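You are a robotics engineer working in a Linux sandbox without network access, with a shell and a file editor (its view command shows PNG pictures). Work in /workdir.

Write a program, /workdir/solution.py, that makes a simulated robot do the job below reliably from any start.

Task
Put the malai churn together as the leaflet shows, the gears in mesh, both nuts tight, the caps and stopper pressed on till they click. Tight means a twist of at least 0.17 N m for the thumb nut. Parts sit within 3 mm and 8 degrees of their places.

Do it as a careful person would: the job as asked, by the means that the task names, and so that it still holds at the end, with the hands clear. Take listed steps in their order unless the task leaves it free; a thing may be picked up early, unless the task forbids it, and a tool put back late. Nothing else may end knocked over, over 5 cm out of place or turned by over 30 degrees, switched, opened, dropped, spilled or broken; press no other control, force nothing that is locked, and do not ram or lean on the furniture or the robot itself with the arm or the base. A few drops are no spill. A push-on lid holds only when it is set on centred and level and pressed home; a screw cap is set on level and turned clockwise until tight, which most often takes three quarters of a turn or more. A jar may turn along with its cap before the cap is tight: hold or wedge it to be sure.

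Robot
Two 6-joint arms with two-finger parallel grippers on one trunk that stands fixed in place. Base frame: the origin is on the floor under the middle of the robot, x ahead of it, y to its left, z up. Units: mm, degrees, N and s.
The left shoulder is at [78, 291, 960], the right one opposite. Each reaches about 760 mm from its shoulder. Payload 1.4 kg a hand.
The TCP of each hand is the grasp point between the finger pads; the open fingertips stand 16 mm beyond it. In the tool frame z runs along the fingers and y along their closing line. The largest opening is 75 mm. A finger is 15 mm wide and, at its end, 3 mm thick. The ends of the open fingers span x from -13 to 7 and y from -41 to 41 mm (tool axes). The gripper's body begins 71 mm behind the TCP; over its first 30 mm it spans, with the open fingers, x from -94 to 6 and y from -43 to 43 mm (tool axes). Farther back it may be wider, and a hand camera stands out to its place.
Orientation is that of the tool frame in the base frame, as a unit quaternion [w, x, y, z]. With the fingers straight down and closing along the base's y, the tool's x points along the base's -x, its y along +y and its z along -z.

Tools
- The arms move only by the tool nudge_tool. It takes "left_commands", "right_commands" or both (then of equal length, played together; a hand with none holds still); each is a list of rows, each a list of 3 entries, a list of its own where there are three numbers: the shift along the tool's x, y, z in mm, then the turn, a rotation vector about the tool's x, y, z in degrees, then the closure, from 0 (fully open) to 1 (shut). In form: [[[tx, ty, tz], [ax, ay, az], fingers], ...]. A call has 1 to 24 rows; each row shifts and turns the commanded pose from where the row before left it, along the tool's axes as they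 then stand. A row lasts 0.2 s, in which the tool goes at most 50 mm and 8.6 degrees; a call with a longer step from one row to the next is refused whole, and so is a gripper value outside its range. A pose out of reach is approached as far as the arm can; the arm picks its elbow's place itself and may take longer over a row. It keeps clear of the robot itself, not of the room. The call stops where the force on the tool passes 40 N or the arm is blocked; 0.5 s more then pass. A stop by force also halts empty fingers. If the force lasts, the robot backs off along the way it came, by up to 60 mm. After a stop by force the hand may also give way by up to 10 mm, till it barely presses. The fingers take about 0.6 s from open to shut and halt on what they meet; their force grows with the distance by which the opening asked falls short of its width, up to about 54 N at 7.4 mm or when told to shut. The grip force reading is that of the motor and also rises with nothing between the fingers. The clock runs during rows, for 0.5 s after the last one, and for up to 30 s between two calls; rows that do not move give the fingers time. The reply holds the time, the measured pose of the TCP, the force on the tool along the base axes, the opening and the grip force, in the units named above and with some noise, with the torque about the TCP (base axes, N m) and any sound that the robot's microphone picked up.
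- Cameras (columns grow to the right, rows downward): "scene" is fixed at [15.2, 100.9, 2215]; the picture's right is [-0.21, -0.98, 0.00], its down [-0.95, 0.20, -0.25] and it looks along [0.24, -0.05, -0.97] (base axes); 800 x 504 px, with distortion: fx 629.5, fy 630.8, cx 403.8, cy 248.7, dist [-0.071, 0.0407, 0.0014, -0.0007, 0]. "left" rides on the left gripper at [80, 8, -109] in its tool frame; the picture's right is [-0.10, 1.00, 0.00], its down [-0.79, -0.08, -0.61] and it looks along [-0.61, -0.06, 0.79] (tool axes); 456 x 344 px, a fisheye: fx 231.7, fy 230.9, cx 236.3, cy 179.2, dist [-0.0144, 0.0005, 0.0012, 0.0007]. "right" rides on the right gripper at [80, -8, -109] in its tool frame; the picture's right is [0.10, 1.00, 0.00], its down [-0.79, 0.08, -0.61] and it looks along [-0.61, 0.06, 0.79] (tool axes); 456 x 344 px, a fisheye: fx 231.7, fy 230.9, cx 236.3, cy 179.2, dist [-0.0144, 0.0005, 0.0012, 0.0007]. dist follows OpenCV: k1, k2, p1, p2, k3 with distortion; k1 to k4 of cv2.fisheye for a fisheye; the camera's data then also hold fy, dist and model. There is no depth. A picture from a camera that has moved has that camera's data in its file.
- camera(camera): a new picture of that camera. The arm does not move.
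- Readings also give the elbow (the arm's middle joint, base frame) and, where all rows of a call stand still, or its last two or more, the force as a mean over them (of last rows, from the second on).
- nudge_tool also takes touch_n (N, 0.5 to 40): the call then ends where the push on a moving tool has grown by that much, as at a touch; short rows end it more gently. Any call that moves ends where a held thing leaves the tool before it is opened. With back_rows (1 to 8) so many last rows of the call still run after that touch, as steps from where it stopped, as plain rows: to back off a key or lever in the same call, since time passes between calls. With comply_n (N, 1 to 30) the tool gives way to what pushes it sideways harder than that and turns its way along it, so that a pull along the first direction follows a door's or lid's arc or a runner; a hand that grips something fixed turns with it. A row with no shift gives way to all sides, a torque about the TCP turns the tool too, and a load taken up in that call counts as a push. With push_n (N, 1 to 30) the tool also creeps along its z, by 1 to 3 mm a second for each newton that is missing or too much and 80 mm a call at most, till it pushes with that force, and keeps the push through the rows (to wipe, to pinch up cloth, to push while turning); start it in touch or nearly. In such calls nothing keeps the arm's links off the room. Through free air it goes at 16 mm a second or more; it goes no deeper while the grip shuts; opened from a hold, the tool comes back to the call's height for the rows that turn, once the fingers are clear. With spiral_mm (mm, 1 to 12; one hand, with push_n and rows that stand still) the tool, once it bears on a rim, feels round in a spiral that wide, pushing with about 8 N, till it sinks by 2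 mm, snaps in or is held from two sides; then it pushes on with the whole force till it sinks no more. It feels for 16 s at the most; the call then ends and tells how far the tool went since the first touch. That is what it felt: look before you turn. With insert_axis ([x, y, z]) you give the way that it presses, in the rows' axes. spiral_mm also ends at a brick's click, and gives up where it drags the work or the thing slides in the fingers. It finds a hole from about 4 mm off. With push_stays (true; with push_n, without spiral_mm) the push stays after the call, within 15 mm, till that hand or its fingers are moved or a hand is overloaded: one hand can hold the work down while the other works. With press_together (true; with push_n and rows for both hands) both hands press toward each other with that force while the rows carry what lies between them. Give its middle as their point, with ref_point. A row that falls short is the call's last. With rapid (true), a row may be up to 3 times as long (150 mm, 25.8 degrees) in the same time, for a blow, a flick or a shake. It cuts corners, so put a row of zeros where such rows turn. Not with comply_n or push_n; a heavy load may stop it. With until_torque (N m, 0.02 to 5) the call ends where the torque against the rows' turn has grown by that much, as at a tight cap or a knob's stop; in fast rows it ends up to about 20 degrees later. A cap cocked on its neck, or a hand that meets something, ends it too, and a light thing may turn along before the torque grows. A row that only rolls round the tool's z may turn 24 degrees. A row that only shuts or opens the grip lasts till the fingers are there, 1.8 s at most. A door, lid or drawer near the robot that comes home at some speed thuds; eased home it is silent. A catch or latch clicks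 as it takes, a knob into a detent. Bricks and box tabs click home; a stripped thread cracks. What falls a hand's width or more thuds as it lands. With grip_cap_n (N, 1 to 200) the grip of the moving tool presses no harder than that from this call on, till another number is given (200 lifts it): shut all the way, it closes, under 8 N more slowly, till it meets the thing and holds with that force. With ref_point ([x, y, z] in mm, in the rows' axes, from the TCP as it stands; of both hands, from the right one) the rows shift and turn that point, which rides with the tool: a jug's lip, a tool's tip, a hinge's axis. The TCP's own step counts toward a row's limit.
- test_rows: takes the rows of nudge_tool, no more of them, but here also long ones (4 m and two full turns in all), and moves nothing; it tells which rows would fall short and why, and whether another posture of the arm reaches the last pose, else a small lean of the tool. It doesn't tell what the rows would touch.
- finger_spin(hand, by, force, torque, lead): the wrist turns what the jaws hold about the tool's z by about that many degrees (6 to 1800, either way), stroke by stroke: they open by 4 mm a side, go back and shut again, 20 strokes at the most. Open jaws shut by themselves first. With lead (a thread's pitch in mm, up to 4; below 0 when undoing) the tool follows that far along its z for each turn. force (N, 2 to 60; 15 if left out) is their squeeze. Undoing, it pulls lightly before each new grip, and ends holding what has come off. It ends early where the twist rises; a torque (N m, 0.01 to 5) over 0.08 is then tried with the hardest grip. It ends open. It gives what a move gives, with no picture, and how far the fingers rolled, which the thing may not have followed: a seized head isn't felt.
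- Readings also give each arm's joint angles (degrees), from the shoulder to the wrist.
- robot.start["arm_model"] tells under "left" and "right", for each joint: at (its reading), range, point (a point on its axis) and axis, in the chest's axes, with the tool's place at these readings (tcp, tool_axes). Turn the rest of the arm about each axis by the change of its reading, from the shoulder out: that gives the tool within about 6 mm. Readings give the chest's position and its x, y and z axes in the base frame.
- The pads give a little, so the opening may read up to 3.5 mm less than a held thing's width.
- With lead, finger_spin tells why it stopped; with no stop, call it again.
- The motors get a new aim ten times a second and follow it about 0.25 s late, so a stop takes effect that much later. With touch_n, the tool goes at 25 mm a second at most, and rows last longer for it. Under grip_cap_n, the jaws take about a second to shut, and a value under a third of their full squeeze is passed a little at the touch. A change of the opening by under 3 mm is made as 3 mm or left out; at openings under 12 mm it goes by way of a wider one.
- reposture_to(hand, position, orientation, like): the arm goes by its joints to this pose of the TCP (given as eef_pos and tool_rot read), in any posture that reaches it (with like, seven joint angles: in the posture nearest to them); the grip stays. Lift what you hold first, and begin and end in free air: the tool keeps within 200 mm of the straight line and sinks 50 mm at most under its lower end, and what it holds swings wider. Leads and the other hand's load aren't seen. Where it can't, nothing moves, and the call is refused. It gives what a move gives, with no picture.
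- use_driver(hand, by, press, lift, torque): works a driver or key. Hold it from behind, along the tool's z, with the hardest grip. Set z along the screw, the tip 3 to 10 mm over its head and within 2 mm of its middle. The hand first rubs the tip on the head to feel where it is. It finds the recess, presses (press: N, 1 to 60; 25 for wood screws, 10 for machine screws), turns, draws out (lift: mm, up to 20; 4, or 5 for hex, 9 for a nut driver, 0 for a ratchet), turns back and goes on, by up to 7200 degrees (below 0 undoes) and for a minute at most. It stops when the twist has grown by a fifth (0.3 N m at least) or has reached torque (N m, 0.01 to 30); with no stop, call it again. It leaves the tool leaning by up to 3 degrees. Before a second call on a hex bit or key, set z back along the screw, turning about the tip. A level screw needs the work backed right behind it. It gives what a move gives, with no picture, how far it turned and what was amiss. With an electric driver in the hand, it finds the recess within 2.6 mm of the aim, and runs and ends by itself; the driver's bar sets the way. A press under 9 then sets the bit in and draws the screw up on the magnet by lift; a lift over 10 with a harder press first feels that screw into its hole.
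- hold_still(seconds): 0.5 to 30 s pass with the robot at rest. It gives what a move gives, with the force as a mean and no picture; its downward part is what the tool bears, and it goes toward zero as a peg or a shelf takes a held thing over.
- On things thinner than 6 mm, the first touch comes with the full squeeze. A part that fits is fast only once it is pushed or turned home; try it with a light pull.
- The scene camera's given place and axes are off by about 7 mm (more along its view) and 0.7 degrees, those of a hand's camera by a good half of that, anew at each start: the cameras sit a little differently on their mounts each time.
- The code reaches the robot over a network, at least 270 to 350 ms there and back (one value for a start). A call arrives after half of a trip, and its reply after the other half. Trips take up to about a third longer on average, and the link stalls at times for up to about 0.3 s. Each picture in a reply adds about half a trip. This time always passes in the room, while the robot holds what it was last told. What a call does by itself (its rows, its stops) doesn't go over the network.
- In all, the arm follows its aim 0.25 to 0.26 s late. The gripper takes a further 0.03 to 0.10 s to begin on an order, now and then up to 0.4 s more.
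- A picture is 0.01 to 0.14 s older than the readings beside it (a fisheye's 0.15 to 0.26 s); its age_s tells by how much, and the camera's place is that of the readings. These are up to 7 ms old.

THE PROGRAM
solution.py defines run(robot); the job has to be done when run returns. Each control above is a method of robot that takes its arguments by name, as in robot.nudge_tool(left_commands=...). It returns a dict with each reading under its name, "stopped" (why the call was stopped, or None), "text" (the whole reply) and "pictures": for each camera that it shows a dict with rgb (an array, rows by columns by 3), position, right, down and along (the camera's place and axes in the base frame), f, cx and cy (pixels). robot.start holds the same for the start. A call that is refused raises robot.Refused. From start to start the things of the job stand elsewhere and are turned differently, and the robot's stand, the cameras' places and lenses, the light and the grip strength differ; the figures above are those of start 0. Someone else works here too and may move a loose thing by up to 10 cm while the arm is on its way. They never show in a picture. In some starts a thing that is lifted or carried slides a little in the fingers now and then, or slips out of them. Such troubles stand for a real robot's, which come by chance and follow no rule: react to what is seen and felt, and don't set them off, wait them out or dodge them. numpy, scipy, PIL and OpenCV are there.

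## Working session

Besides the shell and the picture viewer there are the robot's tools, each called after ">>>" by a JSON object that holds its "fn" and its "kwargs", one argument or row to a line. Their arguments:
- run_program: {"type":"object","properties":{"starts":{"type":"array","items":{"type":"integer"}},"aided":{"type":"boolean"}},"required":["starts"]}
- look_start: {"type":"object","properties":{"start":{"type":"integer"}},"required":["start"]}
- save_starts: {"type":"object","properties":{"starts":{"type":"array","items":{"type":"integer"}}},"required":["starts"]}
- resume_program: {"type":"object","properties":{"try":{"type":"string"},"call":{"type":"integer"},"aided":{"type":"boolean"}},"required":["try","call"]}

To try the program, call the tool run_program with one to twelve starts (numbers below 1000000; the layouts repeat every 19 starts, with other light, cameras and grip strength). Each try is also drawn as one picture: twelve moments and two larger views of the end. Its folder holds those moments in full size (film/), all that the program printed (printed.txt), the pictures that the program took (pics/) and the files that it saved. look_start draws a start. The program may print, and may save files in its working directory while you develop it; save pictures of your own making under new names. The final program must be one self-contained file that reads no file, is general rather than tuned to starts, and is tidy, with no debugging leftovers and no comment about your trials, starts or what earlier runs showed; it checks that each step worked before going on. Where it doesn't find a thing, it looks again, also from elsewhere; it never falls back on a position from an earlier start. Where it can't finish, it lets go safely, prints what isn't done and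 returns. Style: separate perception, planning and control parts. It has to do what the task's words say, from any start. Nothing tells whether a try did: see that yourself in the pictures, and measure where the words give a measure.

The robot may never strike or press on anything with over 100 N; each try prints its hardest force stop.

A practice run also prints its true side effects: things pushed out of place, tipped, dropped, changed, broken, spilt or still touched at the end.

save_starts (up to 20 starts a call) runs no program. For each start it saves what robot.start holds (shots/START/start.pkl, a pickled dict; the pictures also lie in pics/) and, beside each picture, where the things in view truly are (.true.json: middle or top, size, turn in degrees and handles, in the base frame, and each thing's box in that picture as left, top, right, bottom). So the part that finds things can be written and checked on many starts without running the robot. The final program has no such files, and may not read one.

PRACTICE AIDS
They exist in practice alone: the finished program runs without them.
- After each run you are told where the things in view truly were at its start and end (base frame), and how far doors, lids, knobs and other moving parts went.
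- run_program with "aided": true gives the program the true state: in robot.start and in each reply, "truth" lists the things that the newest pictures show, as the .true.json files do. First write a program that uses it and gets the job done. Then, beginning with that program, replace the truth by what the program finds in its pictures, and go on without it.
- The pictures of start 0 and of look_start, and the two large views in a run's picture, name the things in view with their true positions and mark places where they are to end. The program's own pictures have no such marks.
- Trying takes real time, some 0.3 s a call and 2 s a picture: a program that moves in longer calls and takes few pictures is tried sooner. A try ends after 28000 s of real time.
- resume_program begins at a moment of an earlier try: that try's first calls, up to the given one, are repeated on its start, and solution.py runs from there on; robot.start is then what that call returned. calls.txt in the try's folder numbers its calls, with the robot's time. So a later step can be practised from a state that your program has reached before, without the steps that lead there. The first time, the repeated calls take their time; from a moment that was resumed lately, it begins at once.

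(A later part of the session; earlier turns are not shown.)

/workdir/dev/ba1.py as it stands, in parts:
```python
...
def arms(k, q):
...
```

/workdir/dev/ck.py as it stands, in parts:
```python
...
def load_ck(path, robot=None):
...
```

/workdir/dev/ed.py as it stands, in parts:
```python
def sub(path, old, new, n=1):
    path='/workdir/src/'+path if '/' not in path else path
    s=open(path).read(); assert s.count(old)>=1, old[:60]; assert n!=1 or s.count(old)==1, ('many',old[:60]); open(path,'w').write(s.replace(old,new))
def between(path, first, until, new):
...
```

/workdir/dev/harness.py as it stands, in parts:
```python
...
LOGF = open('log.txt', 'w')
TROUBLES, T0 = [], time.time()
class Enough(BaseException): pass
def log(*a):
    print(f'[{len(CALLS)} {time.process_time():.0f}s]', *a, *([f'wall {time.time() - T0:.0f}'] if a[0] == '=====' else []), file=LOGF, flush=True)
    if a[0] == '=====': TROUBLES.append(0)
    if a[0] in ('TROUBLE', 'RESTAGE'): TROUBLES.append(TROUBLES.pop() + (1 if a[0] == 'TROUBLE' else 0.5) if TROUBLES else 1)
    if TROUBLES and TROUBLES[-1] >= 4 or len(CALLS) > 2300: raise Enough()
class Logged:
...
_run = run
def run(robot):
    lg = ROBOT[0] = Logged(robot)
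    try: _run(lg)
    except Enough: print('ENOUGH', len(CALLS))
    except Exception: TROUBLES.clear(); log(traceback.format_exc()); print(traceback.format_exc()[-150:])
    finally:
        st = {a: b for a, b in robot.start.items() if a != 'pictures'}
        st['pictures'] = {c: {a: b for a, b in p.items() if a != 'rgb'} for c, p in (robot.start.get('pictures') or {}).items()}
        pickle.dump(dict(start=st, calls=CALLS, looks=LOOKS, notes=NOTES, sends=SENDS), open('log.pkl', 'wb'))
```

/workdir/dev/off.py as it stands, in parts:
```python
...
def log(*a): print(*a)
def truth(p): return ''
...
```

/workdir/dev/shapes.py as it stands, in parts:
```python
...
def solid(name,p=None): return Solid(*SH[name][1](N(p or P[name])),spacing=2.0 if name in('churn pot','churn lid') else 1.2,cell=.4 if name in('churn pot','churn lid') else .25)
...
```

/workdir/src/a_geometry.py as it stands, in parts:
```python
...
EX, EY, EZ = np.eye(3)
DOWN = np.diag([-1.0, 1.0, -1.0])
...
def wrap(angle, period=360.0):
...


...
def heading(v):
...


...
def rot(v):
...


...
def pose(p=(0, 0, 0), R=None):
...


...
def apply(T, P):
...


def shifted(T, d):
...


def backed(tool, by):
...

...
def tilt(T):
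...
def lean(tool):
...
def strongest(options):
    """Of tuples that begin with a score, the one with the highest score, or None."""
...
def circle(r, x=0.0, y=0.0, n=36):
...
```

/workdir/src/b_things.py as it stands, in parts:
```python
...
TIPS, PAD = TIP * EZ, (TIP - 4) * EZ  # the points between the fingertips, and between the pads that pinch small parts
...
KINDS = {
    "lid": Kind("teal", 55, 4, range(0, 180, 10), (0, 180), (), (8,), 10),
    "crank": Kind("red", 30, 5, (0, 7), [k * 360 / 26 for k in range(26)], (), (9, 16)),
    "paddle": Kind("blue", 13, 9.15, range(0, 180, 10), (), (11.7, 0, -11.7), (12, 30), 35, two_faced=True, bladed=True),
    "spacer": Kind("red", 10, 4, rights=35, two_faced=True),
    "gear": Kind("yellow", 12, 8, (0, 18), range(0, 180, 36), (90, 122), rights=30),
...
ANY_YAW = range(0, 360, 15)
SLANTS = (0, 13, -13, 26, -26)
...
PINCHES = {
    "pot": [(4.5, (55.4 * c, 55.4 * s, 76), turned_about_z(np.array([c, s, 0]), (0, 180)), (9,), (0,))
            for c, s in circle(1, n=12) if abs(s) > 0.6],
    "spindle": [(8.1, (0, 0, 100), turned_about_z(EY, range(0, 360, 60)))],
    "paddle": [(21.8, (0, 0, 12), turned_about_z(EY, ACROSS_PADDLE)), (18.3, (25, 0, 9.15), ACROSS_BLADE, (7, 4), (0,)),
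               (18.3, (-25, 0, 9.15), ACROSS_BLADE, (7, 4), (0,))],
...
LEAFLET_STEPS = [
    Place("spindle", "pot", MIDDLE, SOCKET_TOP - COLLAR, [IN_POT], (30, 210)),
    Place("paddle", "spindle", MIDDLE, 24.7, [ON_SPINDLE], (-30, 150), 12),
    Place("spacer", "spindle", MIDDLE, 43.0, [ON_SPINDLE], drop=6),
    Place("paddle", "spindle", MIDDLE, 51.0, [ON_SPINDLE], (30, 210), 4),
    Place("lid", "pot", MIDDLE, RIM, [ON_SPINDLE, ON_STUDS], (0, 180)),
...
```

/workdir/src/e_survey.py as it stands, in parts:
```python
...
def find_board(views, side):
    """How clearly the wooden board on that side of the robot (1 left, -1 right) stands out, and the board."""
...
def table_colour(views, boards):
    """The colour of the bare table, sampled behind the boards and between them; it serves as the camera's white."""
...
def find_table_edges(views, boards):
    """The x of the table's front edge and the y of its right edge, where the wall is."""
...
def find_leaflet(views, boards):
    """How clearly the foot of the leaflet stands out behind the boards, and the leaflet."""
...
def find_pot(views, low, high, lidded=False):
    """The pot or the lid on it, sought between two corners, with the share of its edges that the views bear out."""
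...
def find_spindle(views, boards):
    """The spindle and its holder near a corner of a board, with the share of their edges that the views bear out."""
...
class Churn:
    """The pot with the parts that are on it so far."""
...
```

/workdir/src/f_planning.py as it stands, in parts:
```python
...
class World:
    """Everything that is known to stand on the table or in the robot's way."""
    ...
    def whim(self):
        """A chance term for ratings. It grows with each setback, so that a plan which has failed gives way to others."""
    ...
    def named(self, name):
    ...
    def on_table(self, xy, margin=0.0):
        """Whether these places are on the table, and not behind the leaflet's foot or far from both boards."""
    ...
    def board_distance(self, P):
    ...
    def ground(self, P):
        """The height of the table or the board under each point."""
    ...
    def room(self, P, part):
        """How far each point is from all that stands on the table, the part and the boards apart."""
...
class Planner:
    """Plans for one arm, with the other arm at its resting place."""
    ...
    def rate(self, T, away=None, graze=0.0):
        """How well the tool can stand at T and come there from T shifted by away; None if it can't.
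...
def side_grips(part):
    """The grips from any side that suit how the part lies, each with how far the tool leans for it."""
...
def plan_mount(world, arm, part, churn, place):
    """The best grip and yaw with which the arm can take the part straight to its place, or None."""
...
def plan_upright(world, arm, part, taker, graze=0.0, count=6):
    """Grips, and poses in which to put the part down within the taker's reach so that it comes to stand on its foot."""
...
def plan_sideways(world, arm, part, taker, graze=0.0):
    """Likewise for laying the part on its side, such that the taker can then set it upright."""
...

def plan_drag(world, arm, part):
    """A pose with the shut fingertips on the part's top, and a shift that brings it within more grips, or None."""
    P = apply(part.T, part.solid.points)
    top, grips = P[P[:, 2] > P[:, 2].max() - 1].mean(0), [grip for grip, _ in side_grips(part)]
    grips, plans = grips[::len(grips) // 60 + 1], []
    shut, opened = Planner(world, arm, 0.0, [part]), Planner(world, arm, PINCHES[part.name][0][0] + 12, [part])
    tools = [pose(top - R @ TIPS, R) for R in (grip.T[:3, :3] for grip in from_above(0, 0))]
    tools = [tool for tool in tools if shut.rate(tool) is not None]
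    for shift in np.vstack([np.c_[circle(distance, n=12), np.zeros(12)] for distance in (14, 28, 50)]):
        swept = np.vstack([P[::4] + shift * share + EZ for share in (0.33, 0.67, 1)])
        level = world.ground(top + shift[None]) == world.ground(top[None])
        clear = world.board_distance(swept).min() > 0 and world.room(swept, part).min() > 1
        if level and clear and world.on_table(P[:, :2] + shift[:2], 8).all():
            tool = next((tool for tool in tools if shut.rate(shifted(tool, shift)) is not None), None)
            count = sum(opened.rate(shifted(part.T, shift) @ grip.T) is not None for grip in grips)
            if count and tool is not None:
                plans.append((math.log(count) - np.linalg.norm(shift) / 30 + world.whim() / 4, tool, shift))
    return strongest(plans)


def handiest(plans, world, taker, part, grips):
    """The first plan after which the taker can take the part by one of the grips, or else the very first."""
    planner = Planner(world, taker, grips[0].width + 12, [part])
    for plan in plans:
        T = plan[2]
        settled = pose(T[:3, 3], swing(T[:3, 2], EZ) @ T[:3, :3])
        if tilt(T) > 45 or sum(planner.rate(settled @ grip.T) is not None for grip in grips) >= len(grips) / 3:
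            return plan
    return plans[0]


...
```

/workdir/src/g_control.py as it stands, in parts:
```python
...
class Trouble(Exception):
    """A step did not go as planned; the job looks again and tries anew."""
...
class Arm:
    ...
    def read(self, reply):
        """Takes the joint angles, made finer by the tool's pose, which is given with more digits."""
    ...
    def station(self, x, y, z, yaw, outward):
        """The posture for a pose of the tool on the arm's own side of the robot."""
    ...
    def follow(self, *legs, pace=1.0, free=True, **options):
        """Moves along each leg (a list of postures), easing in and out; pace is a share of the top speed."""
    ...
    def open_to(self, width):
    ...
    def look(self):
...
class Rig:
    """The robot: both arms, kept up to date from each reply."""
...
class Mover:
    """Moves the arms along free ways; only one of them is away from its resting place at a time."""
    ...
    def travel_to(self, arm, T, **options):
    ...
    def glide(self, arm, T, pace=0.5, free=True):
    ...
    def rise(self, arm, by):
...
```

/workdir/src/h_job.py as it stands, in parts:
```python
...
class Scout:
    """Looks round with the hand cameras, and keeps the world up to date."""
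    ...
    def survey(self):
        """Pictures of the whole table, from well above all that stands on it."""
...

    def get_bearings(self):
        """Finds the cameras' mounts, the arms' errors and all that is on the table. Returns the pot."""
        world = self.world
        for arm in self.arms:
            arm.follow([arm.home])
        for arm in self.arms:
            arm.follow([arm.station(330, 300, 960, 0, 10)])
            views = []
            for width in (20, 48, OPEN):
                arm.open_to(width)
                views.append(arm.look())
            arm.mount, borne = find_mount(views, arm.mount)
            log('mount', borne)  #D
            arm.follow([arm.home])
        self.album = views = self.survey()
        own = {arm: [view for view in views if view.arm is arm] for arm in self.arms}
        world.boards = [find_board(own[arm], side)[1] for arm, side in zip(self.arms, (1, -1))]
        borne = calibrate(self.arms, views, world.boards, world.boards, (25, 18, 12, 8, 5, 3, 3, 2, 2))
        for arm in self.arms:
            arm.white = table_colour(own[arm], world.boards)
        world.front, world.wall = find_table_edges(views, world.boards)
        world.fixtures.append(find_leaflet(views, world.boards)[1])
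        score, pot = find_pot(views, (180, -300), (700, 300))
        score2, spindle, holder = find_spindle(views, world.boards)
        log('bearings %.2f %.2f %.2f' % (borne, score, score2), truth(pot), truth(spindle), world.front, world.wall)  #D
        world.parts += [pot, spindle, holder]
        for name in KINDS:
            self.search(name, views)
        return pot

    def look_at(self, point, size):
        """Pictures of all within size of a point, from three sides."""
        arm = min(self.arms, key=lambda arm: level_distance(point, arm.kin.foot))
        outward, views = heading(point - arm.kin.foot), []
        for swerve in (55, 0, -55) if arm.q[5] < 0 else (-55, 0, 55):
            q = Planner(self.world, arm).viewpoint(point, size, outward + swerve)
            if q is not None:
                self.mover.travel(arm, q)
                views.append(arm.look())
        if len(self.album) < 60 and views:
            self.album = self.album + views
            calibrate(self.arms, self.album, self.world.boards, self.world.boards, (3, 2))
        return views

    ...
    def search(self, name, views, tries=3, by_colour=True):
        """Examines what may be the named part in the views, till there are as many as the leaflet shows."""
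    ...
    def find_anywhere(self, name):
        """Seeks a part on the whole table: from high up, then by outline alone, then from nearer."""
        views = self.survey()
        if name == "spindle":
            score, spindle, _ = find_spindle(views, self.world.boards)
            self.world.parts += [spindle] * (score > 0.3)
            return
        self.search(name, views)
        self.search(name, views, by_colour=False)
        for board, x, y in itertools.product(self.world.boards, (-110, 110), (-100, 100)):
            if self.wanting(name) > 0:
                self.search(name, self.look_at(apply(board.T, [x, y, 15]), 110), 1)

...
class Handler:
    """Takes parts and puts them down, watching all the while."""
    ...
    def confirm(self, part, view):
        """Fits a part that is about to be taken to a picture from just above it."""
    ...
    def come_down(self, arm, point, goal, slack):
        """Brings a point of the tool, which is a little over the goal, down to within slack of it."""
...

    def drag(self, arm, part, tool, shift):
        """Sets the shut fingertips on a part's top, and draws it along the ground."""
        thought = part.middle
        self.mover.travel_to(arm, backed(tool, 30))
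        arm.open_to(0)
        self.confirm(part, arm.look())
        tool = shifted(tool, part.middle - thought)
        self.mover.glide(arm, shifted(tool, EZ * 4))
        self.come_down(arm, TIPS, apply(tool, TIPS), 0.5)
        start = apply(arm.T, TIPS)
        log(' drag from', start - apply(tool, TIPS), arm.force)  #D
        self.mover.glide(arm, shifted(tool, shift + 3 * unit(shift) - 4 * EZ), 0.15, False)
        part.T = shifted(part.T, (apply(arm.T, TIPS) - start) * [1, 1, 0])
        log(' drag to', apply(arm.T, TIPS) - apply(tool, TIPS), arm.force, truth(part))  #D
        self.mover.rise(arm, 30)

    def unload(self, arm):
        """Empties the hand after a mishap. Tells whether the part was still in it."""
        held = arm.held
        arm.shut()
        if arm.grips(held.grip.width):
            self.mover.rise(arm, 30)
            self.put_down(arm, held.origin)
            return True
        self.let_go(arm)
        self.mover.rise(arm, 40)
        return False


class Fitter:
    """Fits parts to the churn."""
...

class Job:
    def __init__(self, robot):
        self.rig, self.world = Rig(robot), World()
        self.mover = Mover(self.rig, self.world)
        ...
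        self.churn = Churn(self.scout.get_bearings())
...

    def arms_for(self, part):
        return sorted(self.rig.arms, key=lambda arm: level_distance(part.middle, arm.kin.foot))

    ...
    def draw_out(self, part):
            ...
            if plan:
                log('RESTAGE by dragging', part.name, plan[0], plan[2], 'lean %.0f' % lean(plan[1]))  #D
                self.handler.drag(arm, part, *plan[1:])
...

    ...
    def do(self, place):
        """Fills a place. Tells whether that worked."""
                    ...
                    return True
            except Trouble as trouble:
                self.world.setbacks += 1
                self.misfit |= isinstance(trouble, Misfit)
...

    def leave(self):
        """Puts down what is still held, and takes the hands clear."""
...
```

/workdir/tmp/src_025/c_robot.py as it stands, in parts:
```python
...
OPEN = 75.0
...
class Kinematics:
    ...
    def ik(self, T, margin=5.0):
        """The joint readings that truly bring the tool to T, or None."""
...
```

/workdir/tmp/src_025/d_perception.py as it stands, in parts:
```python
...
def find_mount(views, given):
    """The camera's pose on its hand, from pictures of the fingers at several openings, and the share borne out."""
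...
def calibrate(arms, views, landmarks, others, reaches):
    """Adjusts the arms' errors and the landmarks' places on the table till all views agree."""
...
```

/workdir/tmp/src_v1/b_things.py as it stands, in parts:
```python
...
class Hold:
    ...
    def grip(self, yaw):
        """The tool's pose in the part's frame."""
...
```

```bash
cd /workdir && grep -n "ring" runs/025_start12/log.txt | cut -c1-220 | head -30; grep -n "SLANTS\|^SLAB\|^ANY_YAW" src/*.py | head; sed -n 60,104p src/b_things.py; sed -n 127,198p src/b_things.py
```

```text
3:[52 7s] bearings 0.69 0.59 0.49 TRUE [363.0, 14.0, 792.0] yaw -145 tilt 0 err [-1.1  0.   0.6] TRUE [249.0, 200.0, 810.0] yaw -92 tilt 0 err [-2.3 -1.2  0.3] 175.0 -630.0
23:[148 39s] examine ring [ 214.25 -366.7 ] 0.71 ('ring', 'tilt 0', True, 'TRUE [213.0, -369.0, 742.0] yaw -158 tilt 0 err [-0.5 -0.8 -0. ]') [177, 178, 150]
241:[422 60s] ===== ring ck_422 rss 300 wall 1211
242:[422 68s] TROUBLE there is no way to take the ring to its place ck_422 rss 300
245:[437 69s] examine ring [ 211.8  -368.69] 0.71 ('ring', 'tilt 0', True, 'TRUE [213.0, -369.0, 742.0] yaw -158 tilt 0 err [-0.5 -0.4 -0.1]') [176, 177, 151]
246:[437 78s] TROUBLE there is no way to take the ring to its place ck_437 rss 315
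247:[449 79s] examine ring [ 211.47 -368.29] 0.65 ('ring', 'tilt 0', True, 'TRUE [213.0, -369.0, 742.0] yaw -158 tilt 0 err [-0.5 -0.8  0.1]') [177, 177, 150]
248:[449 88s] TROUBLE there is no way to take the ring to its place ck_449 rss 320
250:[462 90s] examine ring [ 212.25 -368.44] 0.75 ('ring', 'tilt 0', True, 'TRUE [213.0, -369.0, 742.0] yaw -158 tilt 0 err [-0.7 -0.6 -0.1]') [177, 178, 150]
251:[462 98s] TROUBLE there is no way to take the ring to its place ck_462 rss 330
src/b_things.py:9:SLAB = Solid(prism(845, 897, rectangle(-80, 164, -428, 428)), spacing=20, cell=2)
src/b_things.py:92:ANY_YAW = range(0, 360, 15)
src/b_things.py:93:SLANTS = (0, 13, -13, 26, -26)
src/b_things.py:108:    for slant, yaw in itertools.product(SLANTS, yaws):


class Kind:
    """How a loose part looks and may lie.

    patch: the radius of its coloured patch; height: that of its middle; yaws: turns to try when it stands;
    twins: turns that leave its outline alike; sides: tilts at which it lies on level ground; leans: tilts at which it
    may rest on a board's edge; rights: the tilt from which it surely falls back onto its foot; holes: the height and
    radius of each mouth that looks dark."""

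    def __init__(self, colour, patch, height, yaws=(0,), twins=(), sides=(90,), leans=(15, 28, 40, 54, 68), rights=20,
                 holes=(), two_faced=False, bladed=False):
        self.colour, self.patch, self.centre, self.yaws, self.twins = colour, patch, EZ * height, yaws, twins
        self.sides = [rot(EY * a) @ rot(EX * 90 * bladed) for a in sides]
        self.leans, self.rights, self.holes, self.two_faced, self.bladed = leans, rights, holes, two_faced, bladed


KINDS = {
    "lid": Kind("teal", 55, 4, range(0, 180, 10), (0, 180), (), (8,), 10),
    "crank": Kind("red", 30, 5, (0, 7), [k * 360 / 26 for k in range(26)], (), (9, 16)),
    "paddle": Kind("blue", 13, 9.15, range(0, 180, 10), (), (11.7, 0, -11.7), (12, 30), 35, two_faced=True, bladed=True),
    "spacer": Kind("red", 10, 4, rights=35, two_faced=True),
    "gear": Kind("yellow", 12, 8, (0, 18), range(0, 180, 36), (90, 122), rights=30),
    "bush": Kind("yellow", 12, 9, sides=(90, 58.5)),
    "nut": Kind("black", 11, 9.7, sides=(90, 40.4), holes=[(0, 4), (15.1, 4)]),
    "axle cap": Kind("black", 11, 7.5, holes=[(0, 5.2)]),
    "spindle cap": Kind("orange", 8, 7.5, holes=[(0, 5.2)]),
    "stopper": Kind("grey", 12, 10, sides=(90, 63.4)),
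    "ring": Kind("white", 11, 2, rights=35, two_faced=True),
}
LOOKALIKES = [("gear", "bush"), ("nut", "axle cap"), ("stopper", "ring")]
WEIGHTS = {"pot": 11.0, "spindle": 0.5, "lid": 0.8, "crank": 0.4}  # N; the other parts weigh next to nothing
ANY_YAW = range(0, 360, 15)
SLANTS = (0, 13, -13, 26, -26)


class Grip:
    """A way to hold a part: the tool's pose T in the part's frame, the pinched point and the part's width there.

    The tool may end up higher by slack."""

    def __init__(self, T, pinch, width, slack=1.0, cost=0.0):
        self.T, self.pinch, self.width, self.slack, self.cost = T, np.array(pinch, float), width, slack, cost


def turned_about_z(axis, yaws):
    return [rot(EZ * yaw) @ axis for yaw in yaws]


PAST_THE_LID = range(-150, -29, 15)  # at these yaws the camera sees the pot beside the lid in the hand
ACROSS_PADDLE = (0, 180, 15, -15, 165, 195, 30, -30, 150, 210)
ACROSS_BLADE = [rot(EX * skew) @ EZ for skew in (0, 180, 18, -18, 162, 198)]
UPRIGHT_GRIPS = {
    "spindle": from_above(8.1, 88.0, 4, yaws=range(0, 360, 60)),
    "paddle": from_above(21.8, 7.0, 3, yaws=ACROSS_PADDLE),
    "spacer": from_above(19.7, 1.0),
    "lid": from_above(9.8, 15.0, at=(0, AXLE), yaws=PAST_THE_LID),
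    "ring": from_above(22.7, 0.0, 0.5),
    "bush": from_above(23.6, 8.0, 1.7),
    "stopper": from_above(26.0, 8.5),
    "nut": from_above(25.1, 5.0, 2.5),
    "crank": from_above(14.8, 18.0, 3, (0, HANDLE)),
    "gear": from_above(18.4, 11.5, 1.5),
    "spindle cap": from_above(15.9, 3.5),
    "axle cap": from_above(18.2, 3.5),
}
PINCHES = {
    "pot": [(4.5, (55.4 * c, 55.4 * s, 76), turned_about_z(np.array([c, s, 0]), (0, 180)), (9,), (0,))
            for c, s in circle(1, n=12) if abs(s) > 0.6],
    "spindle": [(8.1, (0, 0, 100), turned_about_z(EY, range(0, 360, 60)))],
    "paddle": [(21.8, (0, 0, 12), turned_about_z(EY, ACROSS_PADDLE)), (18.3, (25, 0, 9.15), ACROSS_BLADE, (7, 4), (0,)),
               (18.3, (-25, 0, 9.15), ACROSS_BLADE, (7, 4), (0,))],
    "spacer": [(19.7, (0, 0, 4))],
    "lid": [(9.8, (0, AXLE, 24))],
    "ring": [(22.7, (0, 0, 2), None, (6, 3, 1.5))],
    "bush": [(23.6, (0, 0, 10))],
    "stopper": [(26.0, (0, 0, 11))],
    "nut": [(25.1, (0, 0, 9.7))],
    "crank": [(14.8, (0, HANDLE, 27))],
    "gear": [(28.0, (0, 0, 5.5))],
    "spindle cap": [(15.9, (0, 0, 7))],
    "axle cap": [(18.2, (0, 0, 7))],
}


class Place:
    """Where a part goes: onto its host at xy and the height z, turned by one of the yaws.

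    It gets there through mouths, each a host, the height of its top and how near to aim at it, and is let go drop
    above its seat. Then it may have to be pressed or screwed home."""

    def __init__(self, name, host, xy, z, mouths, yaws=ANY_YAW, drop=0.0, home=None):
        self.name, self.host, self.xy, self.z, self.mouths = name, host, xy, z, mouths
        self.yaws, self.drop, self.home, self.pressed = yaws, drop, home, home in ("push", "click")


MIDDLE = (0, 0)
IN_POT, ON_STUDS, ON_SPINDLE = ("pot", SOCKET_TOP, 0.5), ("pot", STUD_TOP, 0.6), ("spindle", SPINDLE_TOP, 0.8)
IN_LID, ON_AXLE = ("lid", LID_TOP, 0.45), ("lid", AXLE_TOP, 0.7)
LEAFLET_STEPS = [
    Place("spindle", "pot", MIDDLE, SOCKET_TOP - COLLAR, [IN_POT], (30, 210)),
    Place("paddle", "spindle", MIDDLE, 24.7, [ON_SPINDLE], (-30, 150), 12),
    Place("spacer", "spindle", MIDDLE, 43.0, [ON_SPINDLE], drop=6),
    Place("paddle", "spindle", MIDDLE, 51.0, [ON_SPINDLE], (30, 210), 4),
    Place("lid", "pot", MIDDLE, RIM, [ON_SPINDLE, ON_STUDS], (0, 180)),
    Place("ring", "lid", (0, AXLE), BOSS_TOP, [ON_AXLE], drop=4),
    Place("bush", "lid", MIDDLE, LID_TOP - 6.2, [ON_SPINDLE, IN_LID], home="push"),
    Place("stopper", "lid", (0, FILLER), LID_TOP - 6.0, [IN_LID], home="click"),
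    Place("nut", "pot", (STUD, 0), RIM + LID_TOP, [ON_STUDS], drop=6, home="screw"),
    Place("nut", "pot", (-STUD, 0), RIM + LID_TOP, [ON_STUDS], drop=6, home="screw"),
    Place("crank", "lid", (0, AXLE), BOSS_TOP + 4, [ON_AXLE], (0,)),
    Place("gear", "spindle", MIDDLE, 93.4, [ON_SPINDLE], range(0, 360, 60)),
    Place("spindle cap", "spindle", MIDDLE, 112.0, [ON_SPINDLE], home="click"),
    Place("axle cap", "lid", (0, AXLE), 28.2, [ON_AXLE], home="click"),
]
```

```bash
cd /workdir && cat > /tmp/e5.py <<'E'
exec(open('/workdir/dev/ed.py').read())
between(P, 'def plan_drag(', 'def handiest(', '''def plan_drag(world, arm, part):
    """The tool's poses at the start and the end of a drag by the fingertips that brings the part within more grips, or None."""
    P = apply(part.T, part.solid.points)
    top, grips = P[P[:, 2] > P[:, 2].max() - 1].mean(0), [grip for grip, _ in side_grips(part)]
    grips, plans = grips[::len(grips) // 60 + 1], []
    shut, opened = Planner(world, arm, 0.0, [part]), Planner(world, arm, PINCHES[part.name][0][0] + 12, [part])
    turns = [rot(EZ * yaw) @ rot(EX * roll) @ rot(EY * slant) @ DOWN
             for roll, slant, yaw in itertools.product((0, 15, -15), SLANTS, ANY_YAW)]
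    turns = [R for R in turns if shut.rate(pose(top - R @ TIPS, R), graze=1.0) is not None]
    for shift in np.vstack([np.c_[circle(distance, n=12), np.zeros(12)] for distance in (14, 28, 50, 80, 110)]):
        swept = np.vstack([P[::4] + shift * share + EZ for share in np.linspace(0.2, 1, 5)])
        clear = world.board_distance(swept).min() > 0 and world.room(swept, part).min() > 1
        if clear and world.ground(top + shift[None]) == world.ground(top[None]) and world.on_table(P[:, :2] + shift[:2], 8).all():
            swung = rot(EZ * wrap(heading(top + shift - arm.kin.foot) - heading(top - arm.kin.foot)))
            strokes = ((pose(top - R @ TIPS, R), pose(top + shift - S @ TIPS, S)) for R in turns for S in (R, swung @ R))
            count = sum(opened.rate(shifted(part.T, shift) @ grip.T) is not None for grip in grips)
            stroke = count and next((stroke for stroke in strokes if shut.rate(stroke[1], graze=1.0) is not None), None)
            if stroke:
                plans.append((math.log(count) - np.linalg.norm(shift) / 30 + world.whim() / 4, *stroke))
    return strongest(plans)


''')
between(J, '    def drag(self', '    def unload(', '''    def drag(self, arm, part, start, end):
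        """Sets the shut fingertips on a part's top, and draws it along the ground."""
        thought = part.middle
        self.mover.travel_to(arm, backed(start, 30))
        arm.open_to(0)
        self.confirm(part, arm.look())
        start = shifted(start, part.middle - thought)
        self.mover.glide(arm, shifted(start, EZ * 4))
        self.come_down(arm, TIPS, apply(start, TIPS), 0.5)
        touch = apply(arm.T, TIPS)
        log(' drag from', touch - apply(start, TIPS), arm.force)  #D
        self.mover.glide(arm, shifted(end, -4 * EZ), 0.15, False)
        part.T = shifted(part.T, (apply(arm.T, TIPS) - touch) * [1, 1, 0])
        log(' drag to', apply(arm.T, TIPS) - apply(end, TIPS), arm.force, truth(part))  #D
        self.mover.rise(arm, 30)

''')
sub(J, "plan[0], plan[2], 'lean %.0f' % lean(plan[1]))", "plan[0], (plan[2] - plan[1])[:3, 3], 'lean %.0f' % lean(plan[1]))")
E
python3 /tmp/e5.py && cat > dev/r5.py <<'E'
exec(open('/workdir/dev/off.py').read())
job=load_ck('/workdir/runs/025_start12/ck_422.pkl'); W=job.world; p=W.named('ring')[0]; arm=job.rig.arms[1]
t0=time.time(); pl=plan_drag(W,arm,p); print(pl and (pl[0],pl[1],pl[2],lean(pl[1]),arm.kin.ik(pl[1])),time.time()-t0)
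p.T=shifted(p.T,apply(pl[2],TIPS)-apply(pl[1],TIPS)); print(p.middle, plan_mount(W,arm,p,job.churn,LEAFLET_STEPS[5]), [x[0] for x in plan_upright(W,arm,p,arm)[:3]])
job=load_ck('/workdir/runs/025_start18/ck_334.pkl'); W=job.world; p=W.named('ring')[0]; arm=job.rig.arms[1]
for g in (0,1.5,3): print(g,[(round(x[0],1),round(tilt(x[2]))) for x in plan_upright(W,arm,p,arm,g)[:3]],[(round(x[0],1),round(tilt(x[2]))) for x in plan_sideways(W,arm,p,arm,g)[:3]])
E
python3 dev/r5.py; grep -n -i "ring\|TROUBLE" runs/025_start18/log.txt | cut -c1-200 | head -30
```

```text
(np.float64(-0.44100857202586663), array([[  -0.25,   -0.97,   -0.06,  213.43],
       [  -0.94,    0.26,   -0.22, -366.29],
       [   0.22,    0.  ,   -0.97,  759.28],
       [   0.  ,    0.  ,    0.  ,    1.  ]]), array([[  -0.25,   -0.97,   -0.06,  213.43],
       [  -0.94,    0.26,   -0.22, -476.29],
       [   0.22,    0.  ,   -0.97,  759.28],
       [   0.  ,    0.  ,    0.  ,    1.  ]]), 12.999999999999972, array([  2.73,  12.69, 158.2 ,  12.01, 101.39, -69.52])) 1.1832242012023926
[ 212.5  -479.77  741.96] (np.float64(17.859203987122015), <__main__.Grip object at 0x7f139b0eda90>, 225) [np.float64(15.237447978727312), np.float64(13.989398429819838), np.float64(13.798950001744563)]
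0 [] []
1.5 [] [(np.float64(10.5), 90)]
3 [] [(np.float64(10.3), 90)]
3:[52 7s] bearings 0.76 0.70 0.54 TRUE [329.0, -29.0, 792.0] yaw -48 tilt 0 err [-0.8 -1.1  0.5] TRUE [267.0, 169.0, 810.0] yaw -89 tilt 0 err [-1.6 -0.9  0.4] 175.0 -635.0
23:[149 42s] examine ring [ 235.02 -286.3 ] 0.71 ('ring', 'tilt 56', False, 'TRUE [234.0, -285.0, 751.0] yaw 97 tilt 55 err [-0.6 -1.1 -0.5]') [150, 176, 152]
212:[334 52s] ===== ring ck_334 rss 284 wall 997
213:[334 57s] RESTAGE ring tilt 56 -> 90 score 10.5 [ 406.88 -375.68  761.35] cost 3.5 graze 1.5
215:[339 57s] confirm ring borne 0.67 alike 0.79 [-1.45  0.29 -0.1   0.16  0.57  0.32] TRUE [234.0, -285.0, 751.0] yaw 97 tilt 55 err [-2.1 -0.9 -0.6]
224:[363 59s] examine ring [ 403.29 -374.94] 0.45 ('ring', 'tilt 89', False, 'TRUE [402.0, -370.0, 761.0] yaw 71 tilt 90 err [ 0.5 -1.1 -0.2]') [150, 151, 151]
225:[363 60s] RESTAGE ring tilt 89 -> 145 score 10.0 [ 404.8  -373.87  759.76] cost 1.0 graze 0.0
226:[366 60s] confirm ring borne 0.55 alike 0.07 [-0.56  0.14 -0.03  0.19  0.57  0.86] TRUE [402.0, -370.0, 761.0] yaw 71 tilt 90 err [-0.  -1.  -0.2]
227:[366 60s] TROUBLE the ring is not where it was ck_366 rss 284
230:[381 62s] examine ring [235.77 116.3 ] 0.19 ('ring', 'tilt 0', True, 'TRUE [402.0, -370.0, 761.0] yaw 71 tilt 90 err [-174.4  491.9  -19. ]') [175, 215, 151]
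232:[389 64s] examine ring [ 177.5 -397.5] 0.25 ('stopper', 'tilt 0', True, 'TRUE [297.0, -395.0, 758.0] yaw 134 tilt 0 err [-132.7    5.2  -10.1]') [151, 216, 216]
233:[397 64s] CHECK ring 3 0.14 0.13 [0.1 0. ] [-1.83 -3.09  1.54 -1.78 -0.86  0.03] TRUE [402.0, -370.0, 761.0] yaw 71 tilt 90 err [-105.1  312.1   78.9]
236:[434 65s] examine ring [ 622.5 -632.5] 0.00 None []
238:[441 67s] examine ring [588.25   9.67] 0.26 ('ring', 'tilt 0', True, 'TRUE [402.0, -370.0, 761.0] yaw 71 tilt 90 err [196.8 374.5 -19. ]') [178, 178, 177]
239:[447 69s] examine ring [593.33  47.78] 0.41 ('stopper', 'tilt 68', False, 'TRUE [297.0, -395.0, 758.0] yaw 134 tilt 0 err [305.8 443.4  -5.7]') [216, 216, 216]
240:[453 70s] examine ring [593.41  70.42] 0.43 ('stopper', 'tilt 0', True, 'TRUE [297.0, -395.0, 758.0] yaw 134 tilt 0 err [306.8 457.7 -10.1]') [217, 217, 217]
242:[461 72s] examine ring [ 405. -375.] 0.44 ('ring', 'tilt 90', False, 'TRUE [402.0, -370.0, 761.0] yaw 71 tilt 90 err [-0.3 -0.9  0.3]') [150, 151, 151]
243:[461 73s] RESTAGE ring tilt 90 -> 155 score 12.1 [ 405.42 -374.27  758.4 ] cost 2.0 graze 0.0
244:[464 73s] confirm ring borne 0.72 alike 0.12 [-1.87  0.48 -0.03 -0.31 -0.86  1.06] TRUE [402.0, -370.0, 761.0] yaw 71 tilt 90 err [-2.1 -0.4  0.3]
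245:[464 73s] TROUBLE the ring is not where it was ck_464 rss 340
246:[476 75s] examine ring [ 177.5 -397.5] 0.25 ('stopper', 'tilt 0', True, 'TRUE [297.0, -395.0, 758.0] yaw 134 tilt 0 err [-134.4    7.5  -10.2]') [217, 216, 151]
248:[483 77s] examine ring [ 175.79 -436.49] 0.23 ('stopper', 'tilt 74', False, 'TRUE [297.0, -395.0, 758.0] yaw 134 tilt 0 err [-134.6  -45.8   -6.6]') [151, 215, 177]
249:[492 77s] CHECK ring 3 0.15 0.14 [ 0.07 -0.  ] [-2.95 -2.97  1.94  1.63 -0.85 -0.02] TRUE [402.0, -370.0, 761.0] yaw 71 tilt 90 err [-105.1  312.1   78.9]
253:[536 80s] examine ring [592.97  84.45] 0.41 ('ring', 'tilt 81', False, 'TRUE [402.0, -370.0, 761.0] yaw 71 tilt 90 err [190.  461.8  -8.5]') [215, 217, 217]
254:[536 91s] TROUBLE there is no way to take the ring to its place ck_536 rss 343
```

```bash
cd /workdir && for f in runs/02[345]_*/log.txt; do grep -h "bearings" $f | cut -c1-40; done | awk '{print $4,$5,$6}' | tr '\n' ';'; echo; grep -h " mount" runs/025_*/log.txt | awk '{print $4}' | cut -c1-4 | tr '\n' ' '; sed -n 1,25p src/a_geometry.py; grep -n "def find_board" -B1 -A22 src/e_survey.py; grep -n "def find_spindle" -A25 src/e_survey.py
```

```text
0.72 0.66 0.59;0.74 0.74 0.68;0.72 0.64 0.56;0.76 0.65 0.58;0.74 0.73 0.68;0.66 0.67 0.63;0.74 0.66 0.56;0.72 0.66 0.62;0.70 0.69 0.56;0.70 0.64 0.60;0.69 0.59 0.49;0.68 0.64 0.55;0.64 0.70 0.58;0.69 0.65 0.58;0.76 0.70 0.54;0.72 0.72 0.56;0.76 0.67 0.55;0.74 0.68 0.59;0.77 0.67 0.54;0.74 0.62 0.54;
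0.91 0.92 0.90 0.84 0.89 0.82 0.89 0.87 0.91 0.86 0.88 0.91 0.93 0.89 0.90 0.85 0.92 0.89 0.92 0.88 0.92 0.91 0.89 0.86 """Puts the malai churn together with two arms, guided by the hand cameras.

Parts of this file: geometry, models (the things and the robot), perception, planning, control, the job.
Units: mm, degrees, N. Poses are 4 x 4 matrices in the base frame unless said otherwise.
"""
import copy
import functools
import itertools
import math

import cv2
import numpy as np
from scipy.linalg import block_diag
from scipy.spatial.distance import cdist
from scipy.spatial.transform import Rotation

# ======================================================================================================
# Geometry
# ======================================================================================================

EX, EY, EZ = np.eye(3)
DOWN = np.diag([-1.0, 1.0, -1.0])


def unit(v):
48-
49:def find_board(views, side):
50-    """How clearly the wooden board on that side of the robot (1 left, -1 right) stands out, and the board."""
51-    wood, known = TOP.mosaic(views, BOARD_TOP, woodness)
52-    shapes, here = (rectangle(-140, 140, -125, 125), rectangle(-165, 165, -150, 150)), side * TOP.xy[..., 1] > 60
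53-    score, xy, yaw = strongest((*TOP.peak(TOP.contrast(wood, known, *shapes, yaw) * here), yaw) for yaw in range(-40, 41, 4))
54-    return score, Body("board", BOARD, upright([*xy, TABLE], yaw))
55-
56-
57-def table_colour(views, boards):
58-    """The colour of the bare table, sampled behind the boards and between them; it serves as the camera's white."""
59-    a, b = (board.T[:3, 3] for board in boards)
60-    P = [(a + b) / 2 + [x, y, 0] for x in range(-140, 141, 20) for y in range(-120, 121, 20) if math.hypot(x, y) > 90]
61-    P = np.array([p for p in P if min(board.distance(p[None])[0] for board in boards) > 20])
62-    seen = [sample(view.light, view.project(P)[:, None])[view.shows(view.project(P)), 0] for view in views]
63-    seen = np.vstack(seen)
64-    return np.median(seen / seen.sum(1, keepdims=True), axis=0) * np.median(seen.sum(1))
65-
66-
67-def find_table_edges(views, boards):
68-    """The x of the table's front edge and the y of its right edge, where the wall is."""
69-    bare, known = TOP.mosaic(views, TABLE, lambda view: view.tint("table"))
70-    x, y = TOP.xy[:, 0, 0], TOP.xy[0, :, 1]
71-    middle, right = np.mean([board.T[:2, 3] for board in boards], axis=0), boards[1].T[1, 3] - 140
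109:def find_spindle(views, boards):
110-    """The spindle and its holder near a corner of a board, with the share of their edges that the views bear out."""
111-    found = []
112-    for board, x, y in itertools.product(boards, (-HOLDER[0], HOLDER[0]), (-HOLDER[1], HOLDER[1])):
113-        holder, spindle = (Body(name, SOLIDS[name], board.T @ upright([x, y, 10])) for name in ("holder", "spindle"))
114-        score = fit(spindle, nearest(views, spindle.middle, 5), information([2, 2, 0.2, 0.2, 0.2, 0.1]), [holder, spindle],
115-                    riders=[holder])
116-        found.append((score, spindle, holder))
117-    return strongest(found)
118-
119-
120-def nearest(views, point, count, reach=math.inf):
121-    """The nearest views that show a point and what is round it."""
122-    around = np.asarray(point) + 12 * np.array([0 * EX, EX, -EX, EY, -EY])
123-    distance = lambda view: np.linalg.norm(view.T[:3, 3] - point)
124-    return sorted((v for v in views if distance(v) < reach and v.shows(v.project(around)).all()), key=distance)[:count]
125-
126-
127-# ======================================================================================================
128-# Perception: telling the parts and how they lie
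129-# ======================================================================================================
130-
131-FLAT = information([4, 4, 0.3, 0.3, 0.3, 15])  # the weights of guesses for a part that stands, and for any other
132-LOOSE = information([4, 4, 1.5, 10, 10, 15])
133-
134-
```

```bash
cd /workdir && cat > /tmp/e6.py <<'E'
exec(open('/workdir/dev/ed.py').read())
between(J, '    def get_bearings(self):', '    def look_at(', '''    def find_mounts(self):
        """Finds how the cameras sit on the hands, from the fingers in their pictures."""
        for arm in self.arms:
            arm.follow([arm.home])
        for arm in self.arms:
            arm.follow([arm.station(330, 300, 960, 0, 10)])
            views = []
            for width in (20, 48, OPEN):
                arm.open_to(width)
                views.append(arm.look())
            arm.mount, borne = find_mount(views, arm.mount)
            log('mount', borne)  #D
            arm.follow([arm.home])
            if borne < 0.4:
                raise Trouble(f"the {arm.hand} camera does not show the fingers")

    def get_bearings(self):
        """Finds the arms' errors, the boards, the table's edges, the leaflet and the pot. Returns the pot."""
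        world = self.world
        self.album = views = self.survey()
        own = {arm: [view for view in views if view.arm is arm] for arm in self.arms}
        boards = [find_board(own[arm], side)[1] for arm, side in zip(self.arms, (1, -1))]
        borne = calibrate(self.arms, views, boards, boards, (25, 18, 12, 8, 5, 3, 3, 2, 2))
        for arm in self.arms:
            arm.white = table_colour(own[arm], boards)
        score, pot = find_pot(views, (180, -300), (700, 300))
        if borne < 0.35 or score < 0.3:
            raise Trouble("the boards and the pot are not to be seen")
        world.boards, world.parts = boards, [pot]
        world.front, world.wall = find_table_edges(views, boards)
        world.fixtures.append(find_leaflet(views, boards)[1])
        log('bearings %.2f %.2f' % (borne, score), truth(pot), world.front, world.wall)  #D
        return pot

    def take_stock(self):
        """Finds the parts in the first pictures; one that is missed now is sought when its turn comes."""
        views = self.album
        score, spindle, holder = find_spindle(views, self.world.boards)
        log('spindle %.2f' % score, truth(spindle))  #D
        self.world.parts += [spindle, holder] * (score > 0.3)
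        for name in KINDS:
            with contextlib.suppress(Trouble):
                self.search(name, views)

''')
sub(J, '''            score, spindle, _ = find_spindle(views, self.world.boards)
            self.world.parts += [spindle] * (score > 0.3)
''', '''            score, spindle, holder = find_spindle(views, self.world.boards)
            self.world.parts += [body for body in (spindle, holder) if score > 0.3 and not self.world.named(body.name)]
''')
sub(A, 'import copy\n', 'import contextlib\nimport copy\n')
between(J, 'class Job:', '    def arms_for(', '''MISHAPS = Trouble, ValueError  # the latter comes from a fit that has too little to go on


class Job:
    def __init__(self, robot):
        self.rig, self.world = Rig(robot), World()
        self.mover = Mover(self.rig, self.world)
        self.scout, self.handler = Scout(self.mover), Handler(self.mover)
        self.churn = self.fitter = self.doubtful = None
        self.misfit, self.pot_moves = False, 0

    def begin(self):
        """Finds what is on the table. Tells whether that worked."""
        for _ in range(3):
            try:
                self.scout.find_mounts()
                self.churn = Churn(self.scout.get_bearings())
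                self.fitter = Fitter(self.handler, self.scout, self.churn)
                self.scout.take_stock()
                return True
            except MISHAPS as trouble:
                print("While looking round:", trouble)
        return False

''')
sub(J, '''            except Trouble as trouble:
                self.world.setbacks += 1''', '''            except MISHAPS as trouble:
                if not isinstance(trouble, Trouble): log('EXCEPTION', traceback.format_exc())  #D
                self.world.setbacks += 1''')
sub(J, '''            except Trouble as trouble:
                print("While leaving''', '''            except MISHAPS as trouble:
                print("While leaving''')
s=open('/workdir/src/'+J).read()
s=s[:s.index('def run(robot):')]+'''def run(robot):
    job, steps = Job(robot), list(LEAFLET_STEPS)
    try:
        if job.begin():
            while steps and job.do(steps[0]):
                steps.pop(0)
    finally:
        job.leave()
        print("Not fitted: " + ", ".join(place.name for place in steps) if steps else "The churn is put together.")
'''
open('/workdir/src/'+J,'w').write(s)
E
python3 /tmp/e6.py && sed -i 's/if TROUBLES and TROUBLES\[-1\] >= 4 or len(CALLS) > 2300: raise Enough()/if (TROUBLES and TROUBLES[-1] >= 5 or len(CALLS) > 2300) and not OVER: OVER.append(1); raise Enough()/; s/^TROUBLES, T0 = \[\], time.time()/TROUBLES, T0, OVER = [], time.time(), []/' dev/harness.py && ./build.sh dev/none.py && python3 dev/names.py; grep -n "def calibrate" -A8 src/d_perception.py | head -14; cat dev/sum.py; cp -r src tmp/src_026
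```

```text
unused local reach rasterise
unused local at slopes
unused local xy ridges
unused local crest ridges
unused local side mask_robot
unused local z mask_robot
unused local inner mask_robot
unused local outer mask_robot
unused local z0 past_cargo
unused local z1 past_cargo
unused local a table_colour
unused local b table_colour
unused local pinch best_shifted
unused local shifts see_held
unused local shift follow_nut
unused local inward raised
unused local outward stroke
unused local slant stroke
unused local cost transfers
unused local options plan_pot
unused local stops follow
unused local rest dip
unused local rest press
unused local pressing press
unused local aim press
unused local score find_anywhere
unused globals ['load_ck']
unused methods/attrs ['persistent_load', 'reducer_override', 'persistent_id', 'on_level', 'folder']
unknown attrs ['BytesIO', 'Pickler', 'Unpickler', '__dict__', '__module__', '_getframe', 'as_matrix', 'as_quat', 'co_name', 'decompress', 'dirname', 'f_code', 'f_locals', 'format_exc', 'from_matrix', 'from_quat', 'getrusage', 'getvalue', 'glob', 'path', 'process_time', 'ru_maxrss', 'suppress', 'time', 'write']
311:def calibrate(arms, views, landmarks, others, reaches):
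312-    """Adjusts the arms' errors and the landmarks' places on the table till all views agree."""
313-    n, level = len(Kinematics.USUAL_ERRORS), [0, 1, 5]
314-    first = {arm: k * n for k, arm in enumerate(arms)}
315-    base = n * len(arms)
316-    weight = block_diag(*[arm.kin.weight for arm in arms], np.eye(3 * len(landmarks)) / 50 ** 2)
317-    slopes = {view: -view.arm.kin.slopes(view.q, np.eye(4)) for view in views}
318-    woods = {view: woodness(view) for view in views} if reaches[0] > 5 else {}
319-    for reach in reaches:
import sys,glob,re
for pat in sys.argv[1:]:
  for d in sorted(glob.glob('/workdir/runs/'+pat+'*')):
    L=open(d+'/log.txt').read().split('\n'); w=[l.split('wall ')[1] for l in L if '=====' in l and 'wall ' in l]
    print('#####',d.split('/')[-1],L[-2][:14].split(']')[0],'steps',len(w),'wall',w[-1:] )
    step=''
    for l in L:
        t=l.partition('] ')[2]
        if t.startswith('====='): step=t[6:].split(' ck')[0]; continue
        show=any(k in t for k in ('TROUBLE','RESTAGE','SLID','UNSEEN','FOUND','PUSHED','Error','wiggled','REFUSED','UNSURE','sought','SCREWED False')) or '!!' in t and 'snap' not in t
        m=re.match(r'examine .*\] (\d\.\d\d) ',t)
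        if m:
            e=re.search(r'err \[(.*?)\]',t)
            if float(m[1])<0.40 or not e or max(abs(float(x)) for x in e[1].split())>4: show=True
        if show: print(l.split(' ')[0][1:],step+':',re.sub(r'\s+',' ',t).replace('.0,',',').replace('.0]',']')[:150])
```

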